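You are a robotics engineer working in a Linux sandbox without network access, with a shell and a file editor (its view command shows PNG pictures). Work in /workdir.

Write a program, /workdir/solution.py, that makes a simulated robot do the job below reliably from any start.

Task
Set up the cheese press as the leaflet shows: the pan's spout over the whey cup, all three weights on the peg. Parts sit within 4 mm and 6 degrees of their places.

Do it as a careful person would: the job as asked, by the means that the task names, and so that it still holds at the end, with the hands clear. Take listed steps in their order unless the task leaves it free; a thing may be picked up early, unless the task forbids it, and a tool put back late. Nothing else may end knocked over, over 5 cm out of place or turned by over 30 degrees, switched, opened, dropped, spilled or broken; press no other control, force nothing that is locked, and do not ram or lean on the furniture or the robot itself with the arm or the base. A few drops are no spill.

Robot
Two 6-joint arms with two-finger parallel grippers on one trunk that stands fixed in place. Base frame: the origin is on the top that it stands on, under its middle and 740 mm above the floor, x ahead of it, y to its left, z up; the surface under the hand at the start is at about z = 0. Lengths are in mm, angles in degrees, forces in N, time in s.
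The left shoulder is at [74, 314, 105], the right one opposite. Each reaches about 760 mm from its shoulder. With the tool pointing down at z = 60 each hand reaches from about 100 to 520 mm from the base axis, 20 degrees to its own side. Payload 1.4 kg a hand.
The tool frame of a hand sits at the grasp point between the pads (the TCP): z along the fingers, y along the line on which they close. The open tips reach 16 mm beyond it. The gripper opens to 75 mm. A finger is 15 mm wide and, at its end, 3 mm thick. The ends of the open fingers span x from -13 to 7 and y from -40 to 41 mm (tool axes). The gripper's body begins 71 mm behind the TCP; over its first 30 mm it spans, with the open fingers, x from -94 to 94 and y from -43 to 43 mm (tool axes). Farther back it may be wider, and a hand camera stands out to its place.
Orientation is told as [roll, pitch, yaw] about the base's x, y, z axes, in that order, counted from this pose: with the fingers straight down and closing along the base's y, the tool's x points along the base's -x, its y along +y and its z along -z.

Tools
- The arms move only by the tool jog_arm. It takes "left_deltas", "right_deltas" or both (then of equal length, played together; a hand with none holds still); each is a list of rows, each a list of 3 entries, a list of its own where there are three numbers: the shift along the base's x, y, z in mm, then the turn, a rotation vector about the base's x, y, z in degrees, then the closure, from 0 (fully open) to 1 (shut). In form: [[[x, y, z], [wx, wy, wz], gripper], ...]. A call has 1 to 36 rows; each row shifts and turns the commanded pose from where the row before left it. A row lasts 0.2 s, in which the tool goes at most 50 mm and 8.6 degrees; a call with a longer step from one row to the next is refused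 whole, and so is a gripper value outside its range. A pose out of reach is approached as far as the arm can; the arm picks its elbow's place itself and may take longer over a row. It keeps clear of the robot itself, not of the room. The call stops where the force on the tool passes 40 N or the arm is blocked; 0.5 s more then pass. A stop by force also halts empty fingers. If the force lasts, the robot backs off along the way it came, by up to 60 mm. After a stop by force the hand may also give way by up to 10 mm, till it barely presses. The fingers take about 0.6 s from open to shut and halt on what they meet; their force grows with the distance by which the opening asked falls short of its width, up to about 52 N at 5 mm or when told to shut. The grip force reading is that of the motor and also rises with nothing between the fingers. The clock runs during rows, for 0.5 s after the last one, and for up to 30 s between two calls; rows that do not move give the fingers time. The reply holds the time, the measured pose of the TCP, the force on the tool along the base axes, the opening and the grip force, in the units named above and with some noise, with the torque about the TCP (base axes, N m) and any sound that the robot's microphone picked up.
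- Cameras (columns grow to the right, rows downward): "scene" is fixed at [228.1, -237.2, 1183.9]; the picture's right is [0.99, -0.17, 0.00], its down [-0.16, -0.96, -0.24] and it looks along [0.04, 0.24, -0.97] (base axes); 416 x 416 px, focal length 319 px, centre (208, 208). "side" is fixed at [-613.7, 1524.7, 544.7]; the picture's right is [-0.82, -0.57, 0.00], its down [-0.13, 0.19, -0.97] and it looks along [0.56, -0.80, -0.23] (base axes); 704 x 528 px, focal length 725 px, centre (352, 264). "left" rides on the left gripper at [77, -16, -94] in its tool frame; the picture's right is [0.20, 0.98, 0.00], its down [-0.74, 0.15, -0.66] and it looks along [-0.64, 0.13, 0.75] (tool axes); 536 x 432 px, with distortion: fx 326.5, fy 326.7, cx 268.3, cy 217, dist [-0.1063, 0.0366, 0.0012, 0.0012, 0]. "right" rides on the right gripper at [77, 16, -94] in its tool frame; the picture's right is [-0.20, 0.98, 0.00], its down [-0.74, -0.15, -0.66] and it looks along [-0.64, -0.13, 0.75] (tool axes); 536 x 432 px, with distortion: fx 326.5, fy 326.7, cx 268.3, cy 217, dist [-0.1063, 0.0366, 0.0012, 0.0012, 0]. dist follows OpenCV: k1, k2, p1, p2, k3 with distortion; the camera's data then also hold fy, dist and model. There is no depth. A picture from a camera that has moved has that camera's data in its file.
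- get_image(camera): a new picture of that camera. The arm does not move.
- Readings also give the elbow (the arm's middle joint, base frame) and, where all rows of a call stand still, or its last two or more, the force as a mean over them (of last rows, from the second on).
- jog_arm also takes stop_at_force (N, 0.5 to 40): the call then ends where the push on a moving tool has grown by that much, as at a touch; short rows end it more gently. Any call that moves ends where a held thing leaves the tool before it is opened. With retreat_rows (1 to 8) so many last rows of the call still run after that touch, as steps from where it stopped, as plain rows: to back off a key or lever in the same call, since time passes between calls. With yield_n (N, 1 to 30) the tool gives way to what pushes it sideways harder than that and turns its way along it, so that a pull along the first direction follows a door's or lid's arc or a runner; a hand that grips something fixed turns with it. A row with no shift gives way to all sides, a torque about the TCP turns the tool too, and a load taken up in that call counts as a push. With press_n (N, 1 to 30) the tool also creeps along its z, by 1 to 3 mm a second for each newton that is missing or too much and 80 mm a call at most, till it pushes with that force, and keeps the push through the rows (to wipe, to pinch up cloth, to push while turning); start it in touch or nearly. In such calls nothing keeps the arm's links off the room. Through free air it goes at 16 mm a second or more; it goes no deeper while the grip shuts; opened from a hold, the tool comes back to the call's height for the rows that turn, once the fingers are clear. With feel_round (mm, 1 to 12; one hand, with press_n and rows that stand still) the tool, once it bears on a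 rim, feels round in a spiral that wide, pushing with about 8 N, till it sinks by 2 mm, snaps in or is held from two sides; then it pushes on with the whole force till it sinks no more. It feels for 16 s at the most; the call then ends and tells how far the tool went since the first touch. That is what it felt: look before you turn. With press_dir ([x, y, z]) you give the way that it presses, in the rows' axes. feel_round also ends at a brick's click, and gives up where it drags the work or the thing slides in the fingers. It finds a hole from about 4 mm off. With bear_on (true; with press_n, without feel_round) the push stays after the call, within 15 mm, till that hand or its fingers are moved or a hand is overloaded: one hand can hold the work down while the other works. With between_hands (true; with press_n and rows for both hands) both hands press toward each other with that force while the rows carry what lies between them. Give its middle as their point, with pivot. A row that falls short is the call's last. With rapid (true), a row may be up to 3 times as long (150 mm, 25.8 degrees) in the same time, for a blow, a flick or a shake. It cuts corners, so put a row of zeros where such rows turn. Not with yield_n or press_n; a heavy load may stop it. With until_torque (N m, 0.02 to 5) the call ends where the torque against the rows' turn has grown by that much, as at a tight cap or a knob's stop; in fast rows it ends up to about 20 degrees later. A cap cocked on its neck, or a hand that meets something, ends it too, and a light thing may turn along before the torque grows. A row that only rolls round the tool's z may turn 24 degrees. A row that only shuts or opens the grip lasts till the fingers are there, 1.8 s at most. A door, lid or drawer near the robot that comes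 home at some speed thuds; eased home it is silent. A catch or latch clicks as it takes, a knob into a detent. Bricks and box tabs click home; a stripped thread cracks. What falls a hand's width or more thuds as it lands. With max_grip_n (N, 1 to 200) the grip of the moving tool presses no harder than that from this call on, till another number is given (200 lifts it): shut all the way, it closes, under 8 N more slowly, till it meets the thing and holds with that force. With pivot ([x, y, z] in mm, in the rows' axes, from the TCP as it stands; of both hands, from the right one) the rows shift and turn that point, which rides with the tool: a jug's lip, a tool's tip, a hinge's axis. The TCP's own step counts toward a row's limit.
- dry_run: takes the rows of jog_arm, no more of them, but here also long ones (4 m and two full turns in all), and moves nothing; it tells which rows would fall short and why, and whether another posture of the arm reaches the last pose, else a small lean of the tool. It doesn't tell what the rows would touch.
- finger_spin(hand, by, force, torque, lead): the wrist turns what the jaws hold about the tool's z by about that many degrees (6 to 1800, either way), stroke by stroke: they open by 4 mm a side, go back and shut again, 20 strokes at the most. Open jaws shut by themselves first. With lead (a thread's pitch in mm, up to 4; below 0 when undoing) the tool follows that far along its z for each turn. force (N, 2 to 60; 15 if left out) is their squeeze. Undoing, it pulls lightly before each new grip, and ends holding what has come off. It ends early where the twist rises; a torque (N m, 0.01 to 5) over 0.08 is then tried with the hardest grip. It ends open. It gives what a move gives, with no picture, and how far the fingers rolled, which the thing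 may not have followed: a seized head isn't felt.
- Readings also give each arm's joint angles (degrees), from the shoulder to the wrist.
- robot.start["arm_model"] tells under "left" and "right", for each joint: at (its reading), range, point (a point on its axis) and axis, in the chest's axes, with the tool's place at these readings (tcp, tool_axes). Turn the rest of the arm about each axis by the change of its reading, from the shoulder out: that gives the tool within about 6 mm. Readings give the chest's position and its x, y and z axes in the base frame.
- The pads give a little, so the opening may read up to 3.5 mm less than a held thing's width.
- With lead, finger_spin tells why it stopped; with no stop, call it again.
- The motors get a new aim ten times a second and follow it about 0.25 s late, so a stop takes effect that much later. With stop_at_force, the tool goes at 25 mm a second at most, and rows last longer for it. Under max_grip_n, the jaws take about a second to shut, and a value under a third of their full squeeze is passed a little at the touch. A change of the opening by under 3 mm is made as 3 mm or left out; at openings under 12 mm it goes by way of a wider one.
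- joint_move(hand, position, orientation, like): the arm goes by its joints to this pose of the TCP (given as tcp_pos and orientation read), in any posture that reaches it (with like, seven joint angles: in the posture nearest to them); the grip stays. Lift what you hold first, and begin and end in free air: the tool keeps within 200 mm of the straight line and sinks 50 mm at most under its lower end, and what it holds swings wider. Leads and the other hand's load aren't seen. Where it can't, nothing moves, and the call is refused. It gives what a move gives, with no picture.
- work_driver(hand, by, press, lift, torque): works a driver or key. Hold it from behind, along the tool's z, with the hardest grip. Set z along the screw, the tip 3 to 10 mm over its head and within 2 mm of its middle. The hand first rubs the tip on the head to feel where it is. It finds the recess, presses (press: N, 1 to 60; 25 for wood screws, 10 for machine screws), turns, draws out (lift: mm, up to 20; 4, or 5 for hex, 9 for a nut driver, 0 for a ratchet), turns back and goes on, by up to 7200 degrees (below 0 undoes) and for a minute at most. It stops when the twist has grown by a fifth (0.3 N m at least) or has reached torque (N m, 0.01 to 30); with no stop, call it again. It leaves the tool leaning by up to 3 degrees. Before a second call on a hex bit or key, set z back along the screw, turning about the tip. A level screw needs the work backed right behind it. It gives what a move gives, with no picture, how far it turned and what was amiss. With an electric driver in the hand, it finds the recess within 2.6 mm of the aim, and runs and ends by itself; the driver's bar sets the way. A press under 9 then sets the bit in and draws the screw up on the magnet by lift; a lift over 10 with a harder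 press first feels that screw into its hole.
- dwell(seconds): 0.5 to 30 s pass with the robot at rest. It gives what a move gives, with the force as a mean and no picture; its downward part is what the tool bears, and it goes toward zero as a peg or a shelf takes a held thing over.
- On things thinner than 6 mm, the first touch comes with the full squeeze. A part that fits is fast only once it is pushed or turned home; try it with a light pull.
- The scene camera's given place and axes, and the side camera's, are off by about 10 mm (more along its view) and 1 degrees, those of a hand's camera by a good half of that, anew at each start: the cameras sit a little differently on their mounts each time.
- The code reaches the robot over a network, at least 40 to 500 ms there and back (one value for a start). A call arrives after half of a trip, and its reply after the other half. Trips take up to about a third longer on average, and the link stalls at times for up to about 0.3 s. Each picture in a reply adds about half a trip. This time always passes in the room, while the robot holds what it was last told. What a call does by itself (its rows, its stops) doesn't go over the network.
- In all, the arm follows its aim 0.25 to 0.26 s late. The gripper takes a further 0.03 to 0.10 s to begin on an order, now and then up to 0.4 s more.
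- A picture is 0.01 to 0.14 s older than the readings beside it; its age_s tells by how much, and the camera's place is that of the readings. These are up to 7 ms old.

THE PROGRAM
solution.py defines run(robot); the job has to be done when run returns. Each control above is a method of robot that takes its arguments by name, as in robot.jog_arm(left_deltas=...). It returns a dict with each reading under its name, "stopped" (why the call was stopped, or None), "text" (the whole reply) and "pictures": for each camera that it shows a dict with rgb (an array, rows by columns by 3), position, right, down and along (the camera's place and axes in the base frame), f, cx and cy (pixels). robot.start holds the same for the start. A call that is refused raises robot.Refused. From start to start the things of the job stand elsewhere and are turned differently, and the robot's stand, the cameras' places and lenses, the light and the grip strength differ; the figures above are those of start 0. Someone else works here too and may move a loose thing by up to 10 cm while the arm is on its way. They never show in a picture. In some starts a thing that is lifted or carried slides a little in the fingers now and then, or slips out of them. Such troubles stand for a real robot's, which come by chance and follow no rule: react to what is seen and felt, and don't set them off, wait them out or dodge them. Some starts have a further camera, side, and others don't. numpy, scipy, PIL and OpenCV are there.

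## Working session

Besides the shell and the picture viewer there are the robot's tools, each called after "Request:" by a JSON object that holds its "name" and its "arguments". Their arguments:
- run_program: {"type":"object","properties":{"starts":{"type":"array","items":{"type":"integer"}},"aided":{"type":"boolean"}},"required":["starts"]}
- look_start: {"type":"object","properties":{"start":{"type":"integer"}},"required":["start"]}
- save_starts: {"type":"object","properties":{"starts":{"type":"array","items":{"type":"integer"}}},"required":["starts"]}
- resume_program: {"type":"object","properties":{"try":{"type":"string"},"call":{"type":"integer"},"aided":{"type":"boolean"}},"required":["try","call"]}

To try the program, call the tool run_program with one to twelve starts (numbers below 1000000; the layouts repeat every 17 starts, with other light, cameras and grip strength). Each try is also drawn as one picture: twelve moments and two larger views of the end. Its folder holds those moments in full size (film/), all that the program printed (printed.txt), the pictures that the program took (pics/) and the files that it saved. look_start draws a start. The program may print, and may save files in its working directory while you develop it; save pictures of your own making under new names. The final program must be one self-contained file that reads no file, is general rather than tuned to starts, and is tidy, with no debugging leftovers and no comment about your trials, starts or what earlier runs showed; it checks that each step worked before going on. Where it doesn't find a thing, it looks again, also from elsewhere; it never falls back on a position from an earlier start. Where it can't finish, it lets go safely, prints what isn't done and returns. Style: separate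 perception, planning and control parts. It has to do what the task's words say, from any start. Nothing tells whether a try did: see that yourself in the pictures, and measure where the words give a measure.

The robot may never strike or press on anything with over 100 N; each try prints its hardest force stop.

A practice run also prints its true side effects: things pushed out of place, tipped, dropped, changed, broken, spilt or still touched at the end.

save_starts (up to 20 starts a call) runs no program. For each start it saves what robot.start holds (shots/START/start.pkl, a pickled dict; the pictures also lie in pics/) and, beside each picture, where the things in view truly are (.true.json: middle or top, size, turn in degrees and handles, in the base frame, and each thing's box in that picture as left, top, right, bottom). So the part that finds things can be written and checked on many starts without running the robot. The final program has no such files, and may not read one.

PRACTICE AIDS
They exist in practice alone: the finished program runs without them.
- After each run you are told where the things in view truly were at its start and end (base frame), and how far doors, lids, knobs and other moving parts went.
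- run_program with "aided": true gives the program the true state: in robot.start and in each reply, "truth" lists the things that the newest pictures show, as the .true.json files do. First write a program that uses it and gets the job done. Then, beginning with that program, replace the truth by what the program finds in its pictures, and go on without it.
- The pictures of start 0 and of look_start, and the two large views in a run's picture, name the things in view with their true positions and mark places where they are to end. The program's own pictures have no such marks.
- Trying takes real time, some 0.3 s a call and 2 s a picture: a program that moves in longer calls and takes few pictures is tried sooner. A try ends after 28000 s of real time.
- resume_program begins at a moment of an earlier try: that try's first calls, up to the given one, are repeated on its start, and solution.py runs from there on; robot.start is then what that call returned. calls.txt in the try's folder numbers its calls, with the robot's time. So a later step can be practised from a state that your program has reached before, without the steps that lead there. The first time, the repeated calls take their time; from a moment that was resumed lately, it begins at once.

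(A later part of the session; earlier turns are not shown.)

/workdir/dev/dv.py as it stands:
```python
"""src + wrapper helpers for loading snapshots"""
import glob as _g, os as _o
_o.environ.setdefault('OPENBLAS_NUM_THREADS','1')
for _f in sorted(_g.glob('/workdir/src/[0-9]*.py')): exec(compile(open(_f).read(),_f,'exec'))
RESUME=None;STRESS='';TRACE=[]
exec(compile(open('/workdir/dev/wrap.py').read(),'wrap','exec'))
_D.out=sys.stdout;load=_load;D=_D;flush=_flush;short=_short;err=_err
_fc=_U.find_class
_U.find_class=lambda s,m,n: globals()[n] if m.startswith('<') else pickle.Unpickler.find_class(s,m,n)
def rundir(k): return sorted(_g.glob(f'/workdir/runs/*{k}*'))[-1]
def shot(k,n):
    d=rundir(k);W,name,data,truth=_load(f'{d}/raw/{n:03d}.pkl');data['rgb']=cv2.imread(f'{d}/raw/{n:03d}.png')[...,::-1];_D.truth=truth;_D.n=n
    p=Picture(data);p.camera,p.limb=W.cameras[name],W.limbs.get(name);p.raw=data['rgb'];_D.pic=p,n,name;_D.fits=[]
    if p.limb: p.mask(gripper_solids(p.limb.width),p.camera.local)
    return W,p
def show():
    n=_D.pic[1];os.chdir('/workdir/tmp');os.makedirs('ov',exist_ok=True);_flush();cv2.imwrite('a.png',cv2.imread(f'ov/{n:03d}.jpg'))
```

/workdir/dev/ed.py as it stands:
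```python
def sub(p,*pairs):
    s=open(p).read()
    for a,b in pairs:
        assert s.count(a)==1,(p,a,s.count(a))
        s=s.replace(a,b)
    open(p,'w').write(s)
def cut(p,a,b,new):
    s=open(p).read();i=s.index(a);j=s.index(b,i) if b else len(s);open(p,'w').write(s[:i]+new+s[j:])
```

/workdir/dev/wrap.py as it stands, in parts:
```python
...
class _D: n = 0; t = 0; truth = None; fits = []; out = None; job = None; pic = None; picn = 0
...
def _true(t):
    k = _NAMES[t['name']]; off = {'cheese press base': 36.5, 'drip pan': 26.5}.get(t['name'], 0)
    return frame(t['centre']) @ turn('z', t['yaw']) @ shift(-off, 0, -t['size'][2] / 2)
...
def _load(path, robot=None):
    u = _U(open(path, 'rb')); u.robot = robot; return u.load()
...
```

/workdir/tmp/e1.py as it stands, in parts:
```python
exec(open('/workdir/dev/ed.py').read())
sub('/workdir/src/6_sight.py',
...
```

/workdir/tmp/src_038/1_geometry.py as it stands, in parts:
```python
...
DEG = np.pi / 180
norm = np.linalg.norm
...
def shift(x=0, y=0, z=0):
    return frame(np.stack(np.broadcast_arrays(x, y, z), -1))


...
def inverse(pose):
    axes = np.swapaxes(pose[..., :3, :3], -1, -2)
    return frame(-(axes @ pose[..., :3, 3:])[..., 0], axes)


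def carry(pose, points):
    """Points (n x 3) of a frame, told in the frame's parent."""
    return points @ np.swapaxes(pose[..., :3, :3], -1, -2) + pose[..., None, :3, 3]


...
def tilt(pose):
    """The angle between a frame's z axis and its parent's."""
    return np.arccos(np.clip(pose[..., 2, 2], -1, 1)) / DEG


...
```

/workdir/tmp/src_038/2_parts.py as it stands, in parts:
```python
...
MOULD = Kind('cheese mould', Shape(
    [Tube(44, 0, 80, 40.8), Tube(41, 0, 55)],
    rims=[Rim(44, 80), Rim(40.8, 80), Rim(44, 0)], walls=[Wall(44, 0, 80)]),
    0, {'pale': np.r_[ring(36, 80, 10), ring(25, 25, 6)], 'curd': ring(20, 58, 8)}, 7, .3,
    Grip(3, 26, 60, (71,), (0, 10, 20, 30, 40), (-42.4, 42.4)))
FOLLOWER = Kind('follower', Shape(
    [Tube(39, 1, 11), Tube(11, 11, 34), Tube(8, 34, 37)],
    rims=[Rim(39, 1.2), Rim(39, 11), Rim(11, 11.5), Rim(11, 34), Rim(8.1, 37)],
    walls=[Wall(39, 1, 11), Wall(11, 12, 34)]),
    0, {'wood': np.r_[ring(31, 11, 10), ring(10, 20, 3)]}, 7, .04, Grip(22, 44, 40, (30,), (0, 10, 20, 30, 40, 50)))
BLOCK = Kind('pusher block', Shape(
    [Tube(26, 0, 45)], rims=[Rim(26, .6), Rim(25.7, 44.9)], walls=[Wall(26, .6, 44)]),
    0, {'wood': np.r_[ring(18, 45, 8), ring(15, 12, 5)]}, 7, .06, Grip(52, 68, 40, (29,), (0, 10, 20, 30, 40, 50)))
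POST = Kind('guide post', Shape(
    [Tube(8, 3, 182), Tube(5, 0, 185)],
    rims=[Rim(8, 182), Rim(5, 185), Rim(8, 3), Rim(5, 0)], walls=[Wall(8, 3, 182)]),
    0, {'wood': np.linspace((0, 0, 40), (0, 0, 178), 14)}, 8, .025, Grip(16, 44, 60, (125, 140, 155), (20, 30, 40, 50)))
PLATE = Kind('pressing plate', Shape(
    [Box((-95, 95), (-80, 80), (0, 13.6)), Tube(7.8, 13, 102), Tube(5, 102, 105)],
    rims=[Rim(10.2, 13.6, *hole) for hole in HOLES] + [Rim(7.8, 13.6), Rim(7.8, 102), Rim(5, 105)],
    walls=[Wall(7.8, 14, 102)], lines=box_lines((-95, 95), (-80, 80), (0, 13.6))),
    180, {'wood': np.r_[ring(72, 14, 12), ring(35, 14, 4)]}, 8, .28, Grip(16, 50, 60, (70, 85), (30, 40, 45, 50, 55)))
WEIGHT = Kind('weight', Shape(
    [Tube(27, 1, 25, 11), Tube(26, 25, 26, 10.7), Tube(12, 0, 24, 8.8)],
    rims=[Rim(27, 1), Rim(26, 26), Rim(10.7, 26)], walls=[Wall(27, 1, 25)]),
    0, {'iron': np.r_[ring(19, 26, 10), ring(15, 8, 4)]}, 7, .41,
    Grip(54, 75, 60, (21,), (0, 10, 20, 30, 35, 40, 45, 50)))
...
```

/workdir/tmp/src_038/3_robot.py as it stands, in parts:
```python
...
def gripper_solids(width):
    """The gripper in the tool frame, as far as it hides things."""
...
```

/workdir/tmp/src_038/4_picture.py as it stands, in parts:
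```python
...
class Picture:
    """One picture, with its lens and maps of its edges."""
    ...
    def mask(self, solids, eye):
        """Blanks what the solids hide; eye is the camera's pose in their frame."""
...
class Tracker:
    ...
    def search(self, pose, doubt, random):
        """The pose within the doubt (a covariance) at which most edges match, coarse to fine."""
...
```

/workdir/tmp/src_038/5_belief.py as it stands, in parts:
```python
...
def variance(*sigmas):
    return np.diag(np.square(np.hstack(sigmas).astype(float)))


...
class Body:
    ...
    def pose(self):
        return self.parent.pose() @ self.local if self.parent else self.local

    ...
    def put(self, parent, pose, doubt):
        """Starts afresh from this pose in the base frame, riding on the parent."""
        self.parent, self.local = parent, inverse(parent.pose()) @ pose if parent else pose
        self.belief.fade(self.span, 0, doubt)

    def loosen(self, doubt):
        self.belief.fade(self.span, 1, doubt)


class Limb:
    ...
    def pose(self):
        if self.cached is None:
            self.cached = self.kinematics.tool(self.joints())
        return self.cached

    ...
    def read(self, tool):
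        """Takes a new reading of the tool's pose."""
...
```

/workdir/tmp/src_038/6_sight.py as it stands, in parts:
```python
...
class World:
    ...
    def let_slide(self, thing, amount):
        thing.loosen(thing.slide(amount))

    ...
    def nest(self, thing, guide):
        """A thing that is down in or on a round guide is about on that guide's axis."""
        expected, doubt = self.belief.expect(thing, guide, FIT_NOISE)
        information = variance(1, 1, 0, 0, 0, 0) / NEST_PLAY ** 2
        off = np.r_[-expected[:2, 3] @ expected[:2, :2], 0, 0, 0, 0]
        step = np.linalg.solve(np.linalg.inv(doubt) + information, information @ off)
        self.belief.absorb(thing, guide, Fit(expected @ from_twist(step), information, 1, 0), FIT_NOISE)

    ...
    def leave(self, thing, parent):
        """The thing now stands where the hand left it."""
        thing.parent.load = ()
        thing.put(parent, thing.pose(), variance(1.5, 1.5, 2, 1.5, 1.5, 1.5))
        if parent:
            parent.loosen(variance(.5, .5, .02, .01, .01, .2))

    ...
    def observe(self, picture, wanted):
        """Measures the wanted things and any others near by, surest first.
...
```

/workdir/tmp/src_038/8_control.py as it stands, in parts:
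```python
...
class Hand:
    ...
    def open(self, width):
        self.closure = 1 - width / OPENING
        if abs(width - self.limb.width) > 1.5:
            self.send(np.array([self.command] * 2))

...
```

```bash
cd /workdir; cat > tmp/ws.py <<'EOF'
exec(open('/workdir/dev/dv.py').read())
import re
rows=[];fm={}
for d in sorted(_g.glob('/workdir/runs/0[23]*_start*')):
    if not os.path.exists(d+'/out.txt'): continue
    L=open(d+'/out.txt').read().split('\n');cur=None;low=None;ms=[]
    for l in L:
        if l.startswith('fit '): cur=l.split()[1]
        if l.startswith('  lower misfit'): low=float(re.findall(r'-?[\d.]+',l)[0])
        if l.startswith('  fit misfit'):
            v=float(re.findall(r'-?[\d.]+',l)[0]);fm.setdefault(cur,[]).append((low,v))
    fin=[l for l in L if l.startswith('final')]
    if not fin or 'z234' not in fin[0]: continue
    ns=sorted(int(os.path.basename(f)[:-4]) for f in _g.glob(d+'/raw/*.pkl'))
    W,name,data,truth=_load(f'{d}/raw/{ns[-1]:03d}.pkl')
    B=W.things[0];off=lambda t:(inverse(B.pose())@t.pose())[:3,3]
    ws=sorted([t for t in W.things if t.kind is WEIGHT],key=lambda t:off(t)[2]);P=[t for t in W.things if t.kind is PLATE][0]
    tw=[float(re.search(r'wei([\d.]+)z%d'%z,fin[0]).group(1)) for z in(182,208,234)];tp=float(re.search(r'pla([\d.]+)z',fin[0]).group(1))
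    rows.append((d[-13:],round(norm(off(P)[:2]),1),[round(norm(off(w)[:2]),1) for w in ws],tp,tw))
for r in sorted(rows,key=lambda r:max(r[4]))[-18:]: print(r[0],'believed',r[1],*r[2],' true',r[3],*r[4])
for k,v in fm.items():
    v=np.array(v);print(k,len(v),'lower',np.percentile(v[:,0],(50,90,100)),'fit',np.percentile(v[:,1],(50,75,90,100)),'>2.0',(v[:,1]>2).mean().round(2),'>2.4',(v[:,1]>2.4).mean().round(2))
EOF
python3 tmp/ws.py
```

```text
/020_start204 believed 1.3 1.1 1.7 1.9  true 0.9 0.2 2.1 1.3
/021_start224 believed 2.2 0.9 0.5 1.0  true 2.0 2.1 1.2 0.7
/024_start245 believed 1.3 1.0 0.8 0.9  true 1.7 0.7 2.1 0.7
031_start1077 believed 0.4 0.8 1.0 0.6  true 1.1 2.1 2.1 2.1
031_start1059 believed 0.8 0.6 2.0 1.1  true 0.9 1.3 2.2 1.3
031_start1078 believed 1.5 1.1 1.2 2.0  true 2.6 1.3 1.2 2.3
/022_start231 believed 0.4 1.0 0.8 2.3  true 0.5 0.5 1.8 2.4
/023_start240 believed 1.6 2.1 1.8 1.4  true 0.8 2.6 1.7 1.7
/022_start232 believed 1.1 2.9 2.5 1.7  true 1.4 2.3 2.8 2.2
035_start1119 believed 1.3 1.5 1.9 2.0  true 1.9 2.1 1.9 2.8
/022_start233 believed 0.6 0.4 1.3 2.4  true 1.5 1.1 1.5 2.9
027_start1016 believed 1.0 1.1 1.5 1.9  true 2.4 2.2 1.5 2.9
031_start1076 believed 0.8 1.8 0.5 1.7  true 1.9 3.1 0.9 1.9
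/024_start246 believed 1.8 0.9 1.8 1.7  true 2.2 3.2 2.6 3.2
031_start1081 believed 0.8 1.5 0.9 1.5  true 1.8 1.6 1.1 3.2
/022_start235 believed 3.4 0.9 0.4 1.6  true 1.9 3.3 3.3 3.3
/024_start243 believed 1.8 1.6 0.8 1.2  true 2.7 3.5 1.3 2.1
031_start1079 believed 1.3 1.4 0.6 2.4  true 2.9 1.5 1.5 3.7
wei 144 lower [0.8 1.4 2. ] fit [1.  1.6 2.3 3.1] >2.0 0.15 >2.4 0.06
cup 50 lower [1.1 1.7 2.2] fit [1.1 1.5 1.8 2.6] >2.0 0.08 >2.4 0.02
pan 50 lower [1.1 2.1 2.6] fit [0.9 1.2 1.4 2. ] >2.0 0.0 >2.4 0.0
mou 50 lower [0.8 1.3 1.5] fit [1.2 1.7 2.1 2.4] >2.0 0.14 >2.4 0.0
fol 49 lower [1.4 2.6 3.6] fit [1.3 1.8 2.  2.3] >2.0 0.1 >2.4 0.0
blo 49 lower [0.9 1.7 3.3] fit [1.2 1.6 2.1 2.7] >2.0 0.12 >2.4 0.02
pos 194 lower [0.8 1.7 3.9] fit [0.8 1.2 1.8 3.2] >2.0 0.06 >2.4 0.03
pla 48 lower [1.  1.4 1.7] fit [1.1 1.6 2.2 3.1] >2.0 0.12 >2.4 0.02
```

```bash
cd /workdir; cat > tmp/ws2.py <<'EOF'
exec(open('/workdir/dev/dv.py').read())
import re
E={'release':[],'end':[]};TR=[]
for d in sorted(_g.glob('/workdir/runs/0[123]*_start*')):
    if not os.path.exists(d+'/out.txt') or int(d.split('/')[-1][:3])<17: continue
    L=open(d+'/out.txt').read().split('\n')
    fin=[l for l in L if l.startswith('final')]
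    if not fin or 'z234' not in fin[0] or 'inspect' not in ''.join(L): continue
    ns=sorted(int(os.path.basename(f)[:-4]) for f in _g.glob(d+'/raw/*.pkl'))
    ni=int(re.search(r'#(\d+)',[l for l in L if l.startswith('inspect')][0]).group(1))
    for key,n in(('release',min(n for n in ns if n>ni)),('end',ns[-1])):
        try: W,name,data,truth=_load(f'{d}/raw/{n:03d}.pkl')
        except Exception: continue
        if not truth: continue
        B=W.things[0];tb=[t for t in truth if t['name']=='cheese press base'];tp=[t for t in truth if t['name']=='pressing plate'];tw=[t for t in truth if t['name']=='iron weight']
        if not tb or not tp or len(tw)<3: continue
        b=_true(tb[0])[:2,3]
        ws=[t for t in W.things if t.kind is WEIGHT];P=[t for t in W.things if t.kind is PLATE][0]
        bel=np.mean([w.pose()[:2,3] for w in ws],0)-B.pose()[:2,3];tru=np.mean([t['centre'][:2] for t in tw],0)-b
        belp=P.pose()[:2,3]-B.pose()[:2,3];trup=np.array(tp[0]['centre'][:2])-b
        R=B.pose()[:2,:2]
        E[key].append(np.r_[bel-tru,belp-trup,(bel-tru)@R,tru,trup,bel,tilt(B.pose())])
print(tb[0])
for k,v in E.items():
    v=np.array(v);np.set_printoptions(precision=2);print(k,len(v),'weights err xy, plate err xy, w err in base axes, true w, true p, believed w, tilt');print(' mean',v.mean(0));print(' sd  ',v.std(0))
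EOF
python3 tmp/ws2.py
```

```text
{'name': 'cheese press base', 'centre': [342.0, 150.0, 27.0], 'size': [263.0, 170.0, 54.0], 'yaw': -170.0, 'tilt': 0, 'foot_top_z': [0.0, 54.0]}
release 63 weights err xy, plate err xy, w err in base axes, true w, true p, believed w, tilt
 mean [ 0.14  0.15  0.99 -0.07 -0.19 -0.01 -0.06 -0.06 -0.06 -0.04  0.08  0.09  0.16]
 sd   [0.8  1.   0.79 0.96 0.74 1.05 0.89 0.99 0.97 0.98 0.68 0.67 0.05]
end 63 weights err xy, plate err xy, w err in base axes, true w, true p, believed w, tilt
 mean [ 0.17  0.18  0.97 -0.06 -0.22 -0.04 -0.06 -0.06 -0.06 -0.04  0.11  0.12  0.16]
 sd   [0.75 0.98 0.72 0.82 0.69 1.03 0.89 0.99 0.97 0.98 0.75 0.68 0.05]
```

```bash
cd /workdir; cat > dev/wrel.py <<'EOF'
"""error of the weights' places from the base after each release, under variants"""
exec(open('/workdir/dev/dv.py').read())
import re
from multiprocessing import Pool
_log=lambda *a:None
def cases():
    out=[]
    for d in sorted(_g.glob('/workdir/runs/0[123]*_start*')):
        if not os.path.exists(d+'/out.txt') or int(d.split('/')[-1][:3])<19: continue
        L=open(d+'/out.txt').read().split('\n');on=None
        for l in L:
            if l.startswith('release wei bas'): on=[]
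            elif on is not None and ' see ' in l:
                on.append(int(re.search(r'#(\d+)',l).group(1)))
                if len(on)==2: out.append((d,on));on=None
    return out
def pic(W,d,n):
    _,name,data,truth=_load(f'{d}/raw/{n:03d}.pkl');data['rgb']=cv2.imread(f'{d}/raw/{n:03d}.png')[...,::-1]
    p=Picture(data);p.camera,p.limb=W.cameras[name],W.limbs.get(name)
    p.limb.read(p.told_pose@inverse(p.limb.told_mount));p.mask(gripper_solids(p.limb.width),p.camera.local);_D.pic=p,n,name
    return p,truth or []
exec(open(os.environ['VAR']).read())
def one(c):
    d,ns=c;res=[]
    for v in VARS:
        W=_load(f'{d}/raw/{ns[0]:03d}.pkl')[0]
        for t in W.things: t.__dict__.setdefault('refuted',[])
        B=W.things[0];P=[t for t in W.things if t.kind is PLATE][0]
        ws=sorted([t for t in W.things if t.kind is WEIGHT and t.parent is B],key=lambda t:t.pose()[2,3]);T=[]
        v(W,B,P,ws)
        for n in ns:
            p,truth=pic(W,d,n);T+=truth;W.observe(p,[ws[-1],B]+getattr(v,'more',lambda *a:[])(P,ws))
        tb=[t for t in T if t['name']=='cheese press base'];z=ws[-1].pose()[2,3]+13
        tw=[t for t in T if t['name']=='iron weight' and abs(t['centre'][2]-z)<8];tp=[t for t in T if t['name']=='pressing plate']
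        if not(tb and tw and tp): return
        b=_true(tb[0])[:2,3];mid=lambda t,z:carry(t.pose(),np.array([(0,0,z)]))[0,:2]-B.pose()[:2,3]
        res.append(np.r_[mid(ws[-1],13)-(tw[0]['centre'][:2]-b),mid(P,0)-(tp[0]['centre'][:2]-b),tw[0]['centre'][:2]-b])
    return d[-13:],ns[0],np.array(res)
if __name__=='__main__':
    R=[r for r in Pool(2).map(one,cases()[::int(os.environ.get('STEP',1))],2) if r];A=np.array([r[2] for r in R]);np.set_printoptions(precision=2)
    pickle.dump(R,open('/workdir/tmp/wrel.pkl','wb'))
    for i,v in enumerate(VARS):
        a=A[:,i];e=norm(a[:,:2],axis=1);slope=(a[:,:2]*a[:,4:]).sum()/(a[:,4:]**2).sum()
        print(v.__name__,len(a),'mean',a[:,:4].mean(0),'sd',a[:,:4].std(0),'|e| pct',np.percentile(e,(50,90,97,100)),'slope',round(slope,2))
EOF
cat > tmp/v1.py <<'EOF'
def asis(W,B,P,ws): pass
def loose(W,B,P,ws):
    for t in [P]+ws[:-1]: t.loosen(variance(1.5,1.5,.3,.2,.2,.5))
def posts(W,B,P,ws):
    loose(W,B,P,ws)
    for t in W.things:
        if t.kind is POST: t.loosen(variance(.2,.2,.1,.6,.6,.1))
def allloose(W,B,P,ws):
    posts(W,B,P,ws)
    for t in W.things:
        if t.kind in(MOULD,FOLLOWER,BLOCK): t.loosen(variance(1,1,.3,.2,.2,.5))
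VARS=[asis,loose,posts,allloose]
EOF
time VAR=tmp/v1.py timeout 570 python3 dev/wrel.py
```

```text
real	9m30.063s
user	0m30.622s
sys	2m18.327s
```

```bash
cd /workdir; pkill -f wrel.py; free -m; time STEP=25 VAR=tmp/v1.py timeout 200 python3 dev/wrel.py
```

```text
               total        used        free      shared  buff/cache   available
Mem:            3984         252        3820          13          72        3732
Swap:              0           0           0
asis 7 mean [-0.44 -0.53  0.7  -0.  ] sd [0.9  0.93 0.58 0.42] |e| pct [0.67 2.18 2.75 2.99] slope -0.54
loose 7 mean [-0.44 -0.48  0.71  0.06] sd [0.98 0.92 0.65 0.35] |e| pct [0.66 2.3  2.75 2.94] slope -0.53
posts 7 mean [-0.44 -0.48  0.71  0.06] sd [0.98 0.92 0.65 0.35] |e| pct [0.66 2.3  2.75 2.94] slope -0.53
allloose 7 mean [-0.44 -0.48  0.71  0.06] sd [0.98 0.92 0.65 0.35] |e| pct [0.66 2.3  2.75 2.94] slope -0.53
real	0m12.297s
user	0m20.212s
sys	0m1.484s
```

```bash
cd /workdir; sed -i 's/_D.pic=p,n,name$/_D.pic=p,n,name;_D.fits=[]/' dev/wrel.py; cat > tmp/v1.py <<'EOF'
def asis(W,B,P,ws): pass
def loose(W,B,P,ws):
    for t in [P]+ws[:-1]: t.loosen(variance(1.5,1.5,.3,.2,.2,.5))
def upright(W,B,P,ws):
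    loose(W,B,P,ws)
    w=ws[-1];p=inverse(B.pose())@w.pose();z=182+26*(len(ws)-1)
    w.put(B,B.pose()@shift(*p[:2,3],z),variance(2,2,.3,.3,.3,.1))
def nested(W,B,P,ws):
    upright(W,B,P,ws);W.nest(ws[-1],P)
VARS=[asis,loose,upright,nested]
EOF
time VAR=tmp/v1.py timeout 570 python3 dev/wrel.py
```

```text
asis 161 mean [ 0.15 -0.18  0.84 -0.17] sd [0.83 1.1  0.69 0.97] |e| pct [1.01 2.14 2.81 4.7 ] slope -0.55
loose 161 mean [ 0.14 -0.14  0.83 -0.11] sd [0.82 1.11 0.65 1.03] |e| pct [1.05 2.11 2.94 4.47] slope -0.49
upright 161 mean [ 0.36  0.04  0.87 -0.01] sd [0.66 1.07 0.61 1.02] |e| pct [0.98 1.85 2.97 4.53] slope -0.5
nested 161 mean [ 0.53  0.04  0.78 -0.02] sd [0.66 1.08 0.59 1.01] |e| pct [1.02 1.94 2.8  4.73] slope -0.54
real	4m32.107s
user	8m56.525s
sys	0m1.568s
```

```bash
cd /workdir; python3 - <<'EOF'
import pickle,numpy as np
np.set_printoptions(precision=1,suppress=True,linewidth=200)
R=pickle.load(open('tmp/wrel.pkl','rb'))
from collections import defaultdict
by=defaultdict(list)
for d,n,a in R: by[d].append((n,a))
for d,v in sorted(by.items(),key=lambda kv:-np.linalg.norm(np.mean([a[2,:2] for n,a in kv[1]],0)))[:12]:
    print(d,*[f'#{n} w{a[0,:2]} up{a[2,:2]} p{a[2,2:4]} true{a[0,4:]} |' for n,a in v])
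M=np.array([np.mean([a[2,:4] for n,a in v],0) for v in by.values()]);print('between runs sd',M.std(0).round(2))
EOF
grep -n "def tilt" -A4 src/1_*.py
```

```text
/022_start235 #734 w[ 1.5 -3.1] up[ 0.8 -3.5] p[ 2.1 -3.7] true[-0.9  1.7] | #798 w[ 2.4 -3.8] up[ 1.9 -3.6] p[ 2.4 -4.1] true[-1.9  2.7] | #840 w[ 2.2 -4.2] up[ 1.8 -4.2] p[ 3.1 -4.2] true[-1.9  2.7] |
031_start1077 #614 w[0.3 0.6] up[0.4 0.7] p[0.5 0.4] true[-0.1 -1.1] | #670 w[0.3 2.5] up[0.5 2.9] p[1.1 2.4] true[-0.1 -2.1] | #716 w[1.3 2.3] up[1.8 2.5] p[1.1 2.3] true[-0.1 -2.1] |
/019_start210 #641 w[0.7 1.4] up[0.9 1.6] p[1.7 1. ] true[-0.1 -1.1] | #693 w[0.8 1.9] up[1.  2.2] p[1.1 1.9] true[-0.1 -2.1] | #737 w[0.7 1.9] up[0.8 2.1] p[0.9 2.3] true[-1.1 -0.1] |
027_start1002 #644 w[0.6 1. ] up[0.7 1.2] p[0.5 1. ] true[ 0.7 -1. ] | #692 w[0.1 1.4] up[0.1 1.3] p[0.4 1. ] true[ 1.7 -1. ] | #740 w[1.2 1.9] up[1.3 2.3] p[1.4 1.6] true[-0.3 -1. ] |
031_start1078 #646 w[ 1.4 -1.1] up[ 1.5 -0.9] p[ 1.5 -0.8] true[-1.3  1.2] | #698 w[ 2.1 -1.1] up[ 2.4 -0.8] p[ 2. -1.] true[-1.3  2.2] | #824 w[0.7 0.2] up[1.1 0.4] p[ 1.9 -0.2] true[-2.3  0.2] |
/019_start204 #757 w[-0.4  0.2] up[-0.3  0.3] p[-0.2 -0. ] true[ 0.1 -1.1] | #817 w[ 1.2 -2.9] up[ 0.6 -3.6] p[ 1.3 -4.3] true[-0.9  1.9] |
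/024_start244 #771 w[-0.1  1.3] up[0.5 1.6] p[-0.1  1.4] true[ 0.9 -1.1] | #833 w[ 0.5 -0.4] up[0.7 0.2] p[1.  0.9] true[ 1.9 -1.1] | #893 w[1.1 1.6] up[1.5 1.5] p[1.9 0.4] true[-1.1 -1.1] |
031_start1079 #685 w[ 1.3 -0.7] up[ 1.  -0.7] p[ 1.2 -0.5] true[-1.3  1.7] | #739 w[ 1.2 -0.3] up[ 1.  -0.1] p[ 1.  -0.4] true[-1.3  0.7] | #791 w[ 1.9 -0.8] up[ 1.6 -1.1] p[ 2.1 -0.7] true[-3.3  1.7] |
/019_start206 #690 w[-0.1 -1.9] up[ 0.3 -1.8] p[ 0.4 -1.5] true[0.6 1.5] | #738 w[-0.7 -1.3] up[-0.5 -1. ] p[ 0.3 -1.2] true[0.6 1.5] | #788 w[-0.1 -1.4] up[ 0.  -1.1] p[-0.  -1.1] true[-0.4  1.5] |
/023_start240 #632 w[ 0.1 -1.5] up[ 0.5 -1.2] p[ 0.8 -0.5] true[0.6 2.5] | #690 w[ 0.3 -2.6] up[ 1.1 -1.2] p[ 1.3 -0.4] true[1.6 0.5] | #732 w[ 0.8 -0.8] up[ 1.1 -0.5] p[ 1.5 -0.3] true[0.6 1.5] |
031_start1060 #636 w[0.8 0.4] up[1.1 0.7] p[1.7 0.2] true[ 0.9 -0.1] | #688 w[0.3 1. ] up[0.5 1.3] p[1.5 0.2] true[-0.1 -0.1] | #738 w[0.5 0.9] up[0.6 1.1] p[1.4 0.4] true[-0.1 -0.1] |
/022_start232 #724 w[ 0.6 -0.1] up[ 0.5 -0.2] p[0.5 0.5] true[-2.1  0.1] | #784 w[0.7 0.1] up[0.4 1.8] p[0.7 1.2] true[-2.1 -1.9] | #834 w[1.7 1.2] up[1.4 1.2] p[0.9 0.8] true[-1.1 -1.9] |
between runs sd [0.5 1.  0.5 0.9]
81:def tilt(pose):
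82-    """The angle between a frame's z axis and its parent's."""
83-    return np.arccos(np.clip(pose[..., 2, 2], -1, 1)) / DEG
84-
85-
```

```bash
cd /workdir; cat > tmp/t1.py <<'EOF'
exec(open('/workdir/dev/dv.py').read())
np.set_printoptions(precision=2)
for k,ns in(('022_start235',(734,798,840)),('031_start1077',(614,670,716)),('019_start204',(757,817))):
  for n in ns:
    W,p=shot(k,n);B=W.things[0]
    print(k,n,'base',B.pose()[:3,3],'z axis',B.pose()[:3,2]/DEG,'sd',np.sqrt(np.diag(W.belief.doubt[B.span,B.span])),'plate',[(inverse(B.pose())@t.pose())[:3,3] for t in W.things if t.kind is PLATE])
EOF
python3 tmp/t1.py; sed -n '/^place pla/,$p' runs/022_start235/out.txt | grep -E "see|misfit|^fit|^release|watch" | cut -c1-250 | head -90
```

```text
022_start235 734 base [372.89 166.07  -0.1 ] z axis [ 0.11 -0.03 57.3 ] sd [1.   0.94 0.18 0.06 0.06 0.41] plate [array([ -1.43,   2.53, 167.61])]
022_start235 798 base [372.66 167.67  -0.08] z axis [ 0.11 -0.03 57.3 ] sd [1.03 0.96 0.18 0.06 0.06 0.42] plate [array([ -0.9 ,   2.89, 167.61])]
022_start235 840 base [372.56 167.68  -0.08] z axis [ 0.12 -0.03 57.3 ] sd [0.99 0.94 0.19 0.06 0.06 0.4 ] plate [array([ -2.79,   2.89, 167.7 ])]
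031_start1077 614 base [283.29 132.74  -0.14] z axis [ 0.19  0.04 57.3 ] sd [0.79 0.82 0.12 0.04 0.04 0.26] plate [array([  0.17,  -0.18, 168.36])]
031_start1077 670 base [282.81 131.61  -0.15] z axis [ 0.2   0.05 57.3 ] sd [0.84 0.84 0.13 0.04 0.04 0.36] plate [array([ -0.32,  -0.65, 168.37])]
031_start1077 716 base [283.57 131.76  -0.19] z axis [ 0.2   0.05 57.3 ] sd [0.77 0.76 0.13 0.04 0.04 0.34] plate [array([ -0.23,  -0.48, 168.26])]
019_start204 757 base [269.76 139.26  -0.  ] z axis [ 0.11 -0.07 57.3 ] sd [0.85 0.86 0.16 0.05 0.05 0.31] plate [array([ -1.28,  -0.16, 168.61])]
019_start204 817 base [267.88 142.41   0.08] z axis [ 0.12 -0.08 57.3 ] sd [0.77 0.79 0.18 0.06 0.06 0.33] plate [array([  0.75,  -2.28, 167.54])]
watch right #623 t930
  #626 see l: pla74/367d0[-3,7,1|0/0]
  #627 see r: bas43/235d3[-3,8,-0|0/0] pla78/306d2[-3,7,1|0/0] pan50/144d0[-3,6,0|0/0] ~mou39/72d0[-3,7,0|0/0] cup82/56d0[-3,6,1|0/0] pos82/29d0[-3,6,0|0/0] pos50/40d0[-4,7,0|1/0]
  #628 see l: pla74/368d0[-3,7,1|0/0]
  #629 see r: bas45/235d0[-3,7,-0|0/0] pla79/307d0[-3,8,1|0/0] pan49/144d0[-3,6,0|0/0] ~mou37/73d0[-4,7,0|0/0] cup83/57d0[-3,6,1|0/0] pos83/29d0[-3,6,0|0/0] pos52/40d0[-5,7,0|1/0]
watch right #629 t935
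  #630 see l: pla75/367d0[-3,7,0|0/0]
  #631 see r: bas45/238d0[-4,7,-0|0/0] pla79/308d0[-3,7,0|0/0] pan51/144d0[-3,6,0|0/0] mou42/73d0[-4,7,0|0/0] cup84/58d0[-3,6,1|0/0] pos84/28d0[-3,6,0|0/0] pos50/40d0[-5,7,0|1/0]
watch right #631 t935
  #632 see l: pla75/368d0[-3,7,0|0/0]
  #633 see r: bas44/238d0[-4,7,-0|0/0] pla78/308d0[-3,7,0|0/0] pan51/144d0[-3,6,0|0/0] mou43/73d0[-4,7,0|0/0] cup84/58d0[-3,6,1|0/0] pos84/28d0[-3,6,0|0/0] pos49/40d0[-5,7,0|1/0]
  #648 see l: pla64/321d0[-3,9,1|0/0] pos51/30d2[-2,7,0|0/0] pos57/34d1[-4,9,0|0/0]
  #649 see r: bas42/216d0[-3,7,-0|0/0] pla73/256d1[-3,8,0|0/0] pan43/131d0[-3,6,0|0/0] cup84/60d0[-3,6,1|0/0] pos65/32d0[-2,7,0|0/0] pos50/49d0[-4,7,0|1/0]
  lower misfit [0.1 0.7 0.2]
release pla bas #649 t959
  #655 see l: pla65/321d1[-3,7,1|0/0]
  #656 see r: bas44/215d0[-3,7,-0|0/0] pla73/301d1[-3,7,1|0/0] pan44/131d0[-3,6,0|0/0] cup85/59d0[-3,6,1|0/0]
  fit misfit [0.3 0.4 0.1]
fit wei #656 t967
  #660 see l: bas61/157d2[-4,7,-0|0/0] pan64/70d1[-3,6,0|0/0] wei70/174d2[-7,8,1|1/0] wei73/166d1[-6,9,0|0/0]
  #663 see l: bas63/124d1[-4,7,-0|0/0] wei74/171d1[-7,8,1|0/0] wei69/200d0[-7,9,0|0/0]
  #683 see l: bas70/127d2[-4,7,-0|0/0] wei70/186d1[-7,8,1|0/0] wei72/167d2[-6,10,1|0/0]
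  #686 see l: bas76/106d1[-4,7,-0|0/0] wei76/159d0[-7,8,1|0/0] wei71/190d0[-7,10,1|0/0]
  #692 see l: bas62/145d1[-4,7,-0|0/0] wei69/61d1[-7,8,1|0/0] pan55/75d0[-3,6,0|0/0] wei65/226d1[-7,11,0|1/1]
watch right #694 t1045
  #697 see l: pla74/204d1[-3,7,1|0/0] wei75/222d1[-4,8,1|1/1]
  #698 see r: basW52>66/47d5[-4,9,-0|0/0] pla74/195d5[-3,8,0|0/0] wei60/52d1[-3,7,0|1/1]
  #699 see l: pla73/203d1[-3,7,0|0/0] wei72/222d1[-3,8,-0|1/1]
  #700 see r: basW55>68/48d4[-4,9,-0|0/0] pla79/196d4[-3,7,0|0/0] wei67/52d0[-3,7,-0|1/1]
  #721 see l: pla80/179d1[-3,7,0|0/0] wei62/198d1[-5,9,0|0/0]
  #722 see r: bas59/49d0[-5,9,-0|0/0] pla80/119d1[-3,7,0|0/0] wei80/38d3[-3,7,0|0/0]
  #727 see l: pla81/181d1[-2,7,0|0/0] wei62/201d2[-5,8,-0|1/0]
  #728 see r: bas57/48d0[-5,10,-0|0/0] pla80/120d1[-3,7,0|0/0] wei81/38d2[-3,7,-0|1/0]
  lower misfit [1.2 0.7 0.6]
release wei bas #728 t1088
  #734 see l: pla69/242d2[-2,6,0|0/0] wei70/168d1[-5,7,0|0/0]
  #735 see r: bas60/45d1[-5,10,-0|0/0] pla79/140d0[-2,7,0|0/0] wei75/67d2[-4,6,-0|0/0]
  fit misfit [ 1.4 -0.1  0.2]
fit wei #735 t1096
  #739 see l: wei77/166d2[-7,8,1|0/0]
  #742 see l: wei76/198d2[-8,7,1|0/0]
  #750 see l: wei75/233d1[-9,7,1|1/0]
watch right #754 t1130
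  #757 see l: pla75/182d2[-2,7,0|0/0] wei74/231d1[-3,7,0|1/1]
  #758 see r: bas50/54d2[-5,10,-0|0/0] pla68/179d0[-2,7,-0|0/0] wei56/67d1[-3,7,-0|1/1] wei75/108d1[-4,7,-0|0/0]
  #761 see l: pla74/186d0[-2,7,-0|0/0] wei68/231d0[-3,8,-0|0/0]
  #762 see r: bas55/56d0[-5,10,-0|0/0] pla69/182d0[-2,7,-0|0/0] wei66/63d0[-3,8,-1|0/0] wei75/108d0[-4,7,-0|0/0]
  #781 see l: pla66/241d0[-2,6,-0|0/0] wei60/209d1[-5,6,-0|1/1] wei54/111d1[-4,7,-0|0/0]
  #782 see r: bas50/56d0[-5,11,-0|0/0] pla68/115d1[-2,7,-0|0/0] wei57/40d2[-4,6,-0|1/1] wei82/60d0[-3,7,-0|0/0]
  #791 see l: pla67/242d1[-2,7,0|0/0] wei59/211d1[-5,8,-0|1/0] wei51/106d1[-2,7,-0|0/0]
  #792 see r: bas47/57d0[-5,12,-0|0/0] pla72/118d1[-2,7,0|0/0] wei58/39d2[-4,7,-0|1/0] wei81/61d0[-2,7,-0|0/0]
  lower misfit [1.5 0.7 0.7]
release wei bas #792 t1171
  #798 see l: pla68/227d1[-3,7,-0|0/0] wei58/168d2[-4,8,-0|1/0] wei87/58d1[-3,8,-0|0/0]
  #799 see r: bas50/56d1[-6,12,-0|0/0] pla66/137d1[-3,7,-0|0/0] wei54/87d2[-3,7,-1|0/0] wei81/56d0[-3,7,-0|0/0]
  fit misfit [ 1.  -0.5  0.3]
fit wei #799 t1179
  #803 see l: wei73/166d3[-5,6,1|0/0]
  #806 see l: wei74/197d1[-6,5,1|0/0]
  #812 see l: wei73/228d2[-6,5,1|1/0]
watch right #814 t1209
  #815 see l: pla70/177d1[-3,7,-0|0/0] wei75/228d0[-3,8,0|0/0] wei71/74d1[-3,7,-0|0/0]
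  #816 see r: bas47/56d0[-5,12,-0|0/0] pla65/154d0[-3,7,-0|0/0] wei65/58d1[-3,7,-0|0/0] wei57/108d1[-3,7,-0|0/0] wei80/57d0[-3,7,-0|0/0]
  #819 see l: pla70/169d0[-3,7,-0|0/0] wei67/227d0[-3,7,-0|0/0] wei67/87d1[-3,7,-0|0/0]
  #820 see r: bas47/57d0[-5,12,-0|0/0] pla65/149d0[-3,7,-0|0/0] wei63/57d0[-3,7,-1|1/0] wei56/108d0[-3,7,-0|0/0] wei80/57d0[-3,7,-0|0/0]
  #833 see l: pla71/195d2[-1,7,0|0/0] wei63/206d1[-3,7,0|0/0] wei46/126d3[-3,7,-1|0/0]
  #834 see r: bas48/56d0[-5,12,-0|0/0] pla63/119d1[-1,7,0|0/0] wei54/45d1[-3,7,0|0/0] wei56/64d1[-3,7,-1|0/0] wei79/58d0[-3,7,-0|0/0]
  lower misfit [1.3 0.4 0.1]
release wei bas #834 t1229
  #840 see l: pla74/158d2[-1,7,0|0/0] wei65/167d2[-4,7,1|0/0] wei47/92d1[-4,7,-1|0/0]
  #841 see r: bas46/57d0[-6,12,-0|0/0] pla60/130d1[-2,7,0|0/0] wei56/90d2[-4,7,0|0/0] wei57/62d1[-4,7,-1|0/0] wei88/51d0[-3,7,-0|0/0]
  fit misfit [1.3 0.3 0.2]
watch left #841 t1238
  #845 see l: bas49/219d2[-6,11,0|0/0] pla68/142d2[-2,7,-0|0/0] panW59>78/198d2[-4,8,-0|0/0] mou57/55d0[-6,9,0|0/0] weiW44>69/112d2[-3,6,-2|3/0] wei41/71d0[-3,7,-1|0/0] wei70/62d1[-3,7,-1|0/0] cupW30>57/49d3[-5,10,2|1/0] pos62/77d2[-6,10,1|1/0] pos81
watch right #847 t1251
  #850 see r: ~bas37/281d3[-5,10,0|0/0] pla71/179d2[-2,7,-0|0/0] pan61/151d3[-3,8,-0|1/0] ~mou14/35d0[-5,9,0|0/0] weiW51>71/110d1[-3,8,-3|5/0] cup77/97d5[-3,7,-1|1/0] wei46/64d0[-3,8,-1|0/0] wei76/59d0[-3,7,-0|0/0] pos45/65d4[-4,8,-0|1/0] pos54/35d2[
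```

```bash
cd /workdir; cat > tmp/t2.py <<'EOF'
import pickle,numpy as np,re,glob
np.set_printoptions(precision=1,suppress=True,linewidth=200)
R=pickle.load(open('/workdir/tmp/wrel.pkl','rb'));rows=[]
for d,n,a in R:
    f=glob.glob('/workdir/runs/*'+d.strip('/')+'/out.txt')[0];L=open(f).read().split('\n')
    ls=[l for l in L if l.startswith((f'  #{n} see',f'  #{n+1} see'))]
    b=[(int(m.group(2)),int(m.group(1))) for l in ls for m in re.finditer(r' bas(?:W\d+>)?(\d+)/(\d+)',l)]
    rows.append((max(b)[0] if b else 0,max(b)[1] if b else 0,*(a[0,2:4]-(.8,0)),np.linalg.norm(a[0,4:])))
A=np.array(rows)
for lo,hi in((0,1),(1,70),(70,110),(110,160),(160,220),(220,999)):
    s=A[(A[:,0]>=lo)&(A[:,0]<hi)];e=np.linalg.norm(s[:,2:4],axis=1)
    if len(s): print(lo,hi,len(s),'q',np.median(s[:,1]),'plate err rms',np.sqrt((e**2).mean()).round(2),np.sort(e)[-4:],'true weight off rms',np.sqrt((s[:,4]**2).mean()).round(2))
EOF
python3 tmp/t2.py; python3 - <<'EOF'
import cv2,numpy as np
fs=['750_left','765_left','766_right','787_left','788_right','797_left','798_right','805_right','815_right']
ims=[cv2.imread(f'/workdir/runs/038_start1135/pics/{f}.png') for f in fs]
for f,im in zip(fs,ims): cv2.putText(im,f,(3,20),0,.7,(0,255,255),2)
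cv2.imwrite('/workdir/tmp/a.png',np.vstack([np.hstack(ims[i:i+3]) for i in(0,3,6)]))
EOF
```

```text
0 1 24 q 0.0 plate err rms 1.01 [1.4 1.5 1.6 2. ] true weight off rms 1.75
1 70 35 q 58.0 plate err rms 1.88 [3.7 3.9 4.8 5.5] true weight off rms 1.68
70 110 13 q 54.0 plate err rms 0.98 [1.2 1.3 1.5 1.5] true weight off rms 1.7
110 160 15 q 45.0 plate err rms 0.84 [1.  1.  1.1 1.6] true weight off rms 1.31
160 220 39 q 50.0 plate err rms 1.09 [1.6 1.6 1.9 2.3] true weight off rms 1.71
220 999 35 q 48.0 plate err rms 0.68 [1.  1.1 1.3 1.3] true weight off rms 1.38
```

View /workdir/tmp/a.png

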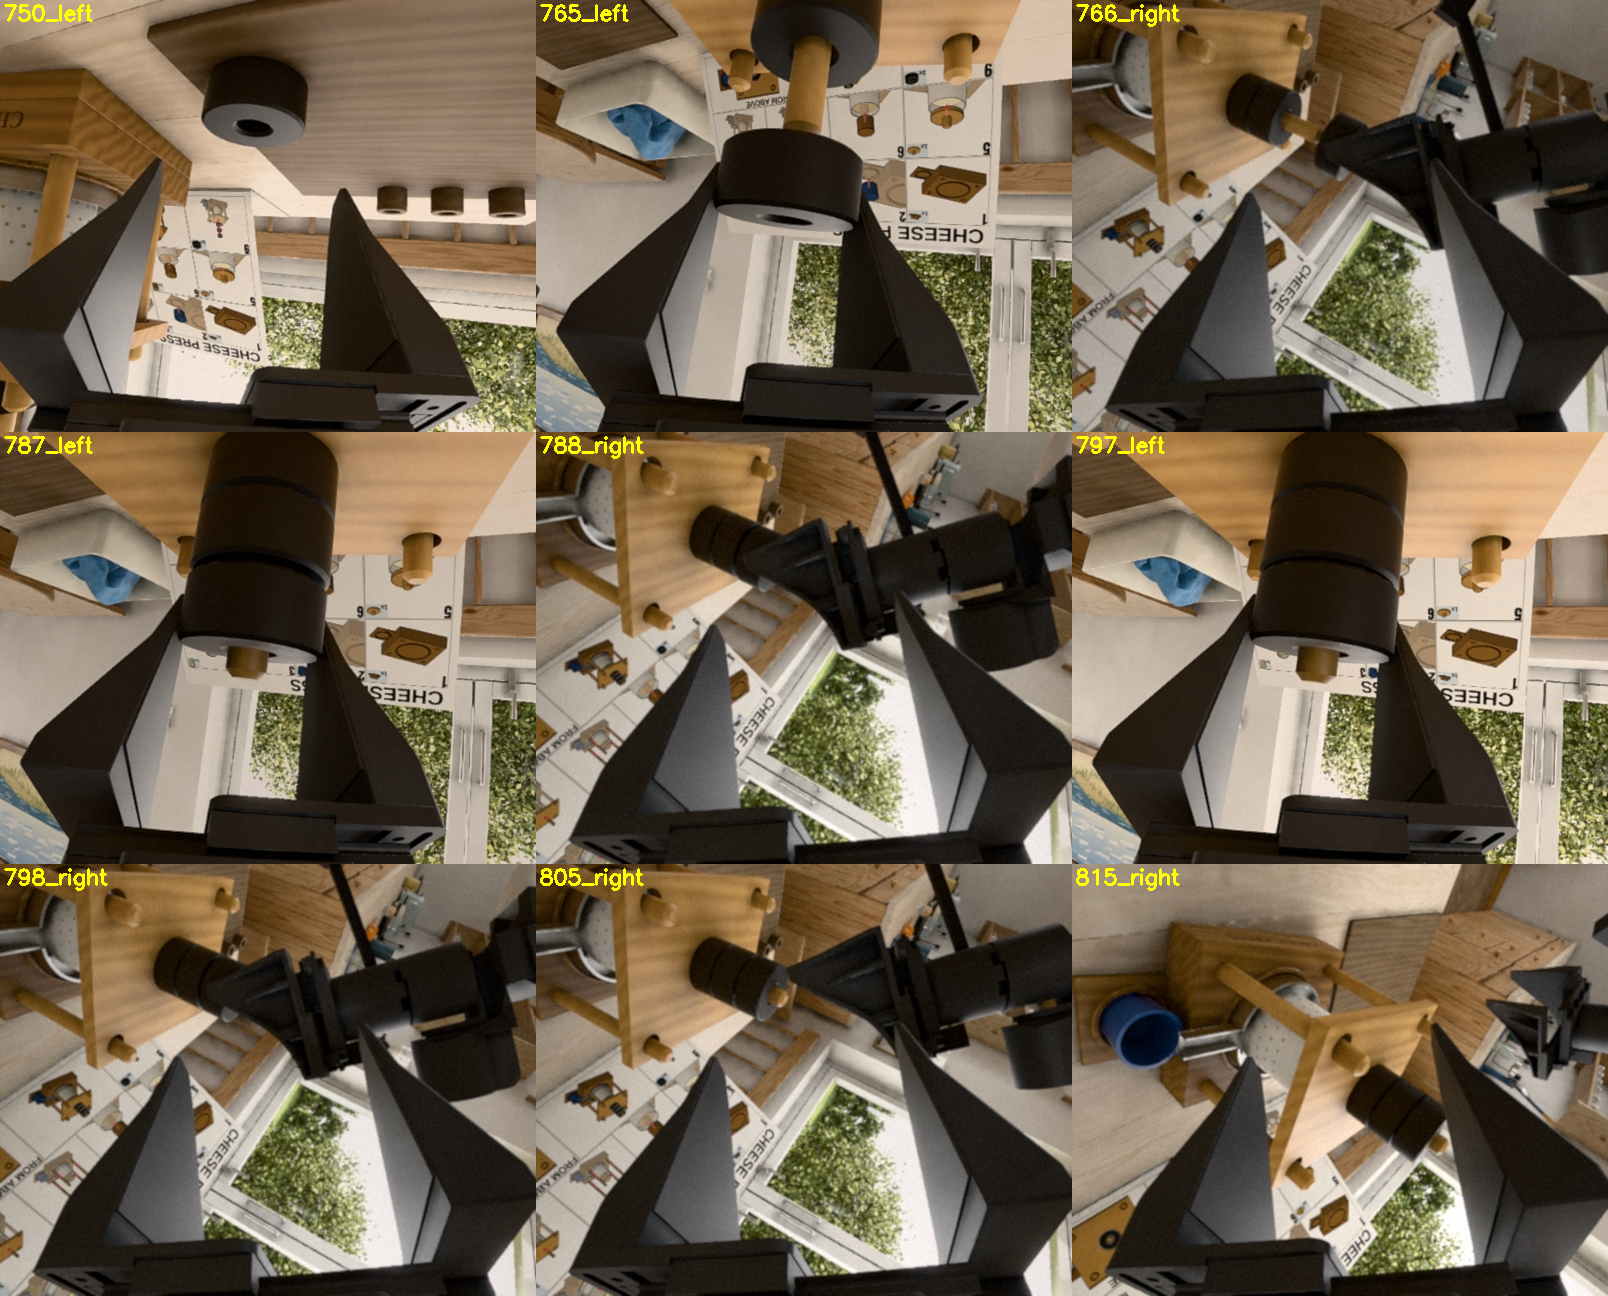

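```bash
cd /workdir; cat > tmp/t3.py <<'EOF'
import numpy as np,re,glob
np.set_printoptions(precision=1,suppress=True,linewidth=200)
rows={}
for f in sorted(glob.glob('/workdir/runs/0[123]*_start*/out.txt')):
    if int(f.split('/')[-2][:3])<17: continue
    L=open(f).read().split('\n');on=None;last=None
    for l in L:
        m=re.match(r'release (\w+) bas',l)
        if m: on=[m.group(1)]
        elif ' see ' in l:
            e=re.findall(r'bas(?:W\d+>)?\d+/\d+d\d+\[(-?\d+),(-?\d+)',l)
            if e: last=np.array(e[0],float)
            if on is not None:
                on.append(l)
                if len(on)==3:
                    k=on[0];b=[int(x) for s in on[1:] for x in re.findall(r' bas(?:W\d+>)?\d+/(\d+)',s)]
                    e=[x for s in on[1:] for x in re.findall(r' %s(?:W\d+>)?\d+/\d+d\d+\[(-?\d+),(-?\d+)'%('pla' if k=='wei' else k),s)]
                    if e and b: rows.setdefault(k,[]).append((max(b),np.linalg.norm(np.array(e[-1],float)-last)))
                    elif not b: rows.setdefault(k,[]).append((0,0))
                    on=None
for k,v in rows.items():
    A=np.array(v);print(k,end=': ')
    for lo,hi in((0,1),(1,60),(60,80),(80,110),(110,160),(160,999)):
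        e=A[(A[:,0]>=lo)&(A[:,0]<hi),1]
        if len(e): print(f'[{lo}-{hi}] n{len(e)} rms{np.sqrt((e**2).mean()):.1f} max{e.max():.1f}',end='  ')
    print()
EOF
python3 tmp/t3.py
```

```text
cup: [160-999] n85 rms2.2 max4.5  
pan: [160-999] n89 rms5.8 max52.8  
mou: [160-999] n89 rms1.1 max2.2  
fol: [0-1] n1 rms0.0 max0.0  [1-60] n1 rms3.0 max3.0  [60-80] n6 rms1.1 max1.4  [80-110] n7 rms1.5 max2.2  [110-160] n8 rms1.5 max2.8  [160-999] n63 rms1.4 max3.2  
blo: [1-60] n1 rms1.4 max1.4  [60-80] n6 rms1.5 max2.2  [80-110] n10 rms1.6 max2.8  [110-160] n7 rms1.3 max2.0  [160-999] n58 rms1.3 max2.8  
pos: [0-1] n1 rms0.0 max0.0  [1-60] n2 rms3.3 max4.1  [110-160] n13 rms1.7 max3.2  [160-999] n284 rms2.2 max6.0  
pla: [0-1] n5 rms0.0 max0.0  [1-60] n2 rms1.0 max1.0  [60-80] n2 rms1.7 max2.2  [110-160] n6 rms1.6 max2.2  [160-999] n56 rms1.4 max4.0  
wei: [0-1] n45 rms0.0 max0.0  [1-60] n35 rms2.5 max6.4  [60-80] n10 rms1.8 max2.8  [80-110] n12 rms1.7 max3.2  [110-160] n18 rms1.4 max2.2  [160-999] n87 rms1.5 max3.2  
```

```bash
cd /workdir; sed -i "s/        B=W.things\[0\];P=/        W.__dict__.setdefault('vacated',[]);B=W.things[0];P=/" dev/wreplay.py; time VAR=tmp/v2.py timeout 575 python3 dev/wreplay.py
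```

```text
21multiprocessing.pool.RemoteTraceback: 
"""
Traceback (most recent call last):
  File "/workdir/dev/wreplay.py", line 50, in one
    return d[-13:],np.array(out)
                   ~~~~~~~~^^^^^
ValueError: setting an array element with a sequence. The requested array has an inhomogeneous shape after 1 dimensions. The detected shape was (2,) + inhomogeneous part.
"""

The above exception was the direct cause of the following exception:

Traceback (most recent call last):
  File "/workdir/dev/wreplay.py", line 56, in <module>
    R=[r for r in Pool(2).map(one,D_,1) if r and r[1].size];np.set_printoptions(precision=1)
                  ~~~~~~~~~~~^^^^^^^^^^
ValueError: setting an array element with a sequence. The requested array has an inhomogeneous shape after 1 dimensions. The detected shape was (2,) + inhomogeneous part.

real	3m23.546s
user	6m12.239s
sys	0m1.751s
```

```bash
cd /workdir; python3 - <<'EOF'
exec(open('/workdir/dev/ed.py').read())
sub('/workdir/dev/wreplay.py',("seat=cur is not None and norm(cur.pose()[:2,3]-B.pose()[:2,3])<30","seat=cur is not None and norm(S.things[W.things.index(cur)].pose()[:2,3]-S.things[0].pose()[:2,3])<30"),
("[cur]*(cur is not None and state!='pick')","[cur]*(cur is not None and (state!='pick' or cur.held))"),
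("                elif t.held and not s.held: W.leave(t,B if s.parent else None)","                elif t.held and not s.held: W.leave(t,B if s.parent else None)\n                elif t.held and norm(t.local[:3,3]-s.local[:3,3])>4: t.local=s.local.copy();W.let_slide(t,1.5)"))
EOF
time VAR=tmp/v2.py timeout 575 python3 dev/wreplay.py
```

```text
21
/019_start210 [0.9 2.2 2.5] [0.9 1.6 1.6]
/020_start204 [1.] [2.]
/021_start220 [1.4 0.7 1.2] [1.4 0.6 1. ]
/022_start228 [1.  1.2 1. ] [1.1 0.9 0.7]
/022_start233 [1.5 1.6 1.3] [0.9 1.  1.2]
/023_start237 [1.5 1.7 1.9] [1.6 1.5 1.5]
/024_start244 [1.6 1.2 1.3] [1.7 1.3 1.2]
027_start1002 [1.6 2.  1.6] [1.6 1.8 1.3]
027_start1015 [1.  1.6 1.4] [1.3 1.6 1.3]
027_start1016 [1.5 0.7 0.9] [1.4 0.8 0.9]
027_start1019 [1.7 1.6 1.5] [1.7 1.6 1.4]
031_start1077 [0.9 2.3 2.2] [0.9 1.9 1.5]
031_start1079 [0.4 0.5 1. ] [0.6 1.3 0.8]
031_start1080 [1.6 0.7 0.7] [1.6 1.9 2.1]
031_start1083 [0.8 0.9 1.2] [0.8 1.  0.8]
asis 43 mean [0.1 0.6] sd [0.53, 0.89]
least100 43 mean [0.1 0.4] sd [0.56, 0.91]
real	3m46.238s
user	6m54.757s
sys	0m2.650s
```

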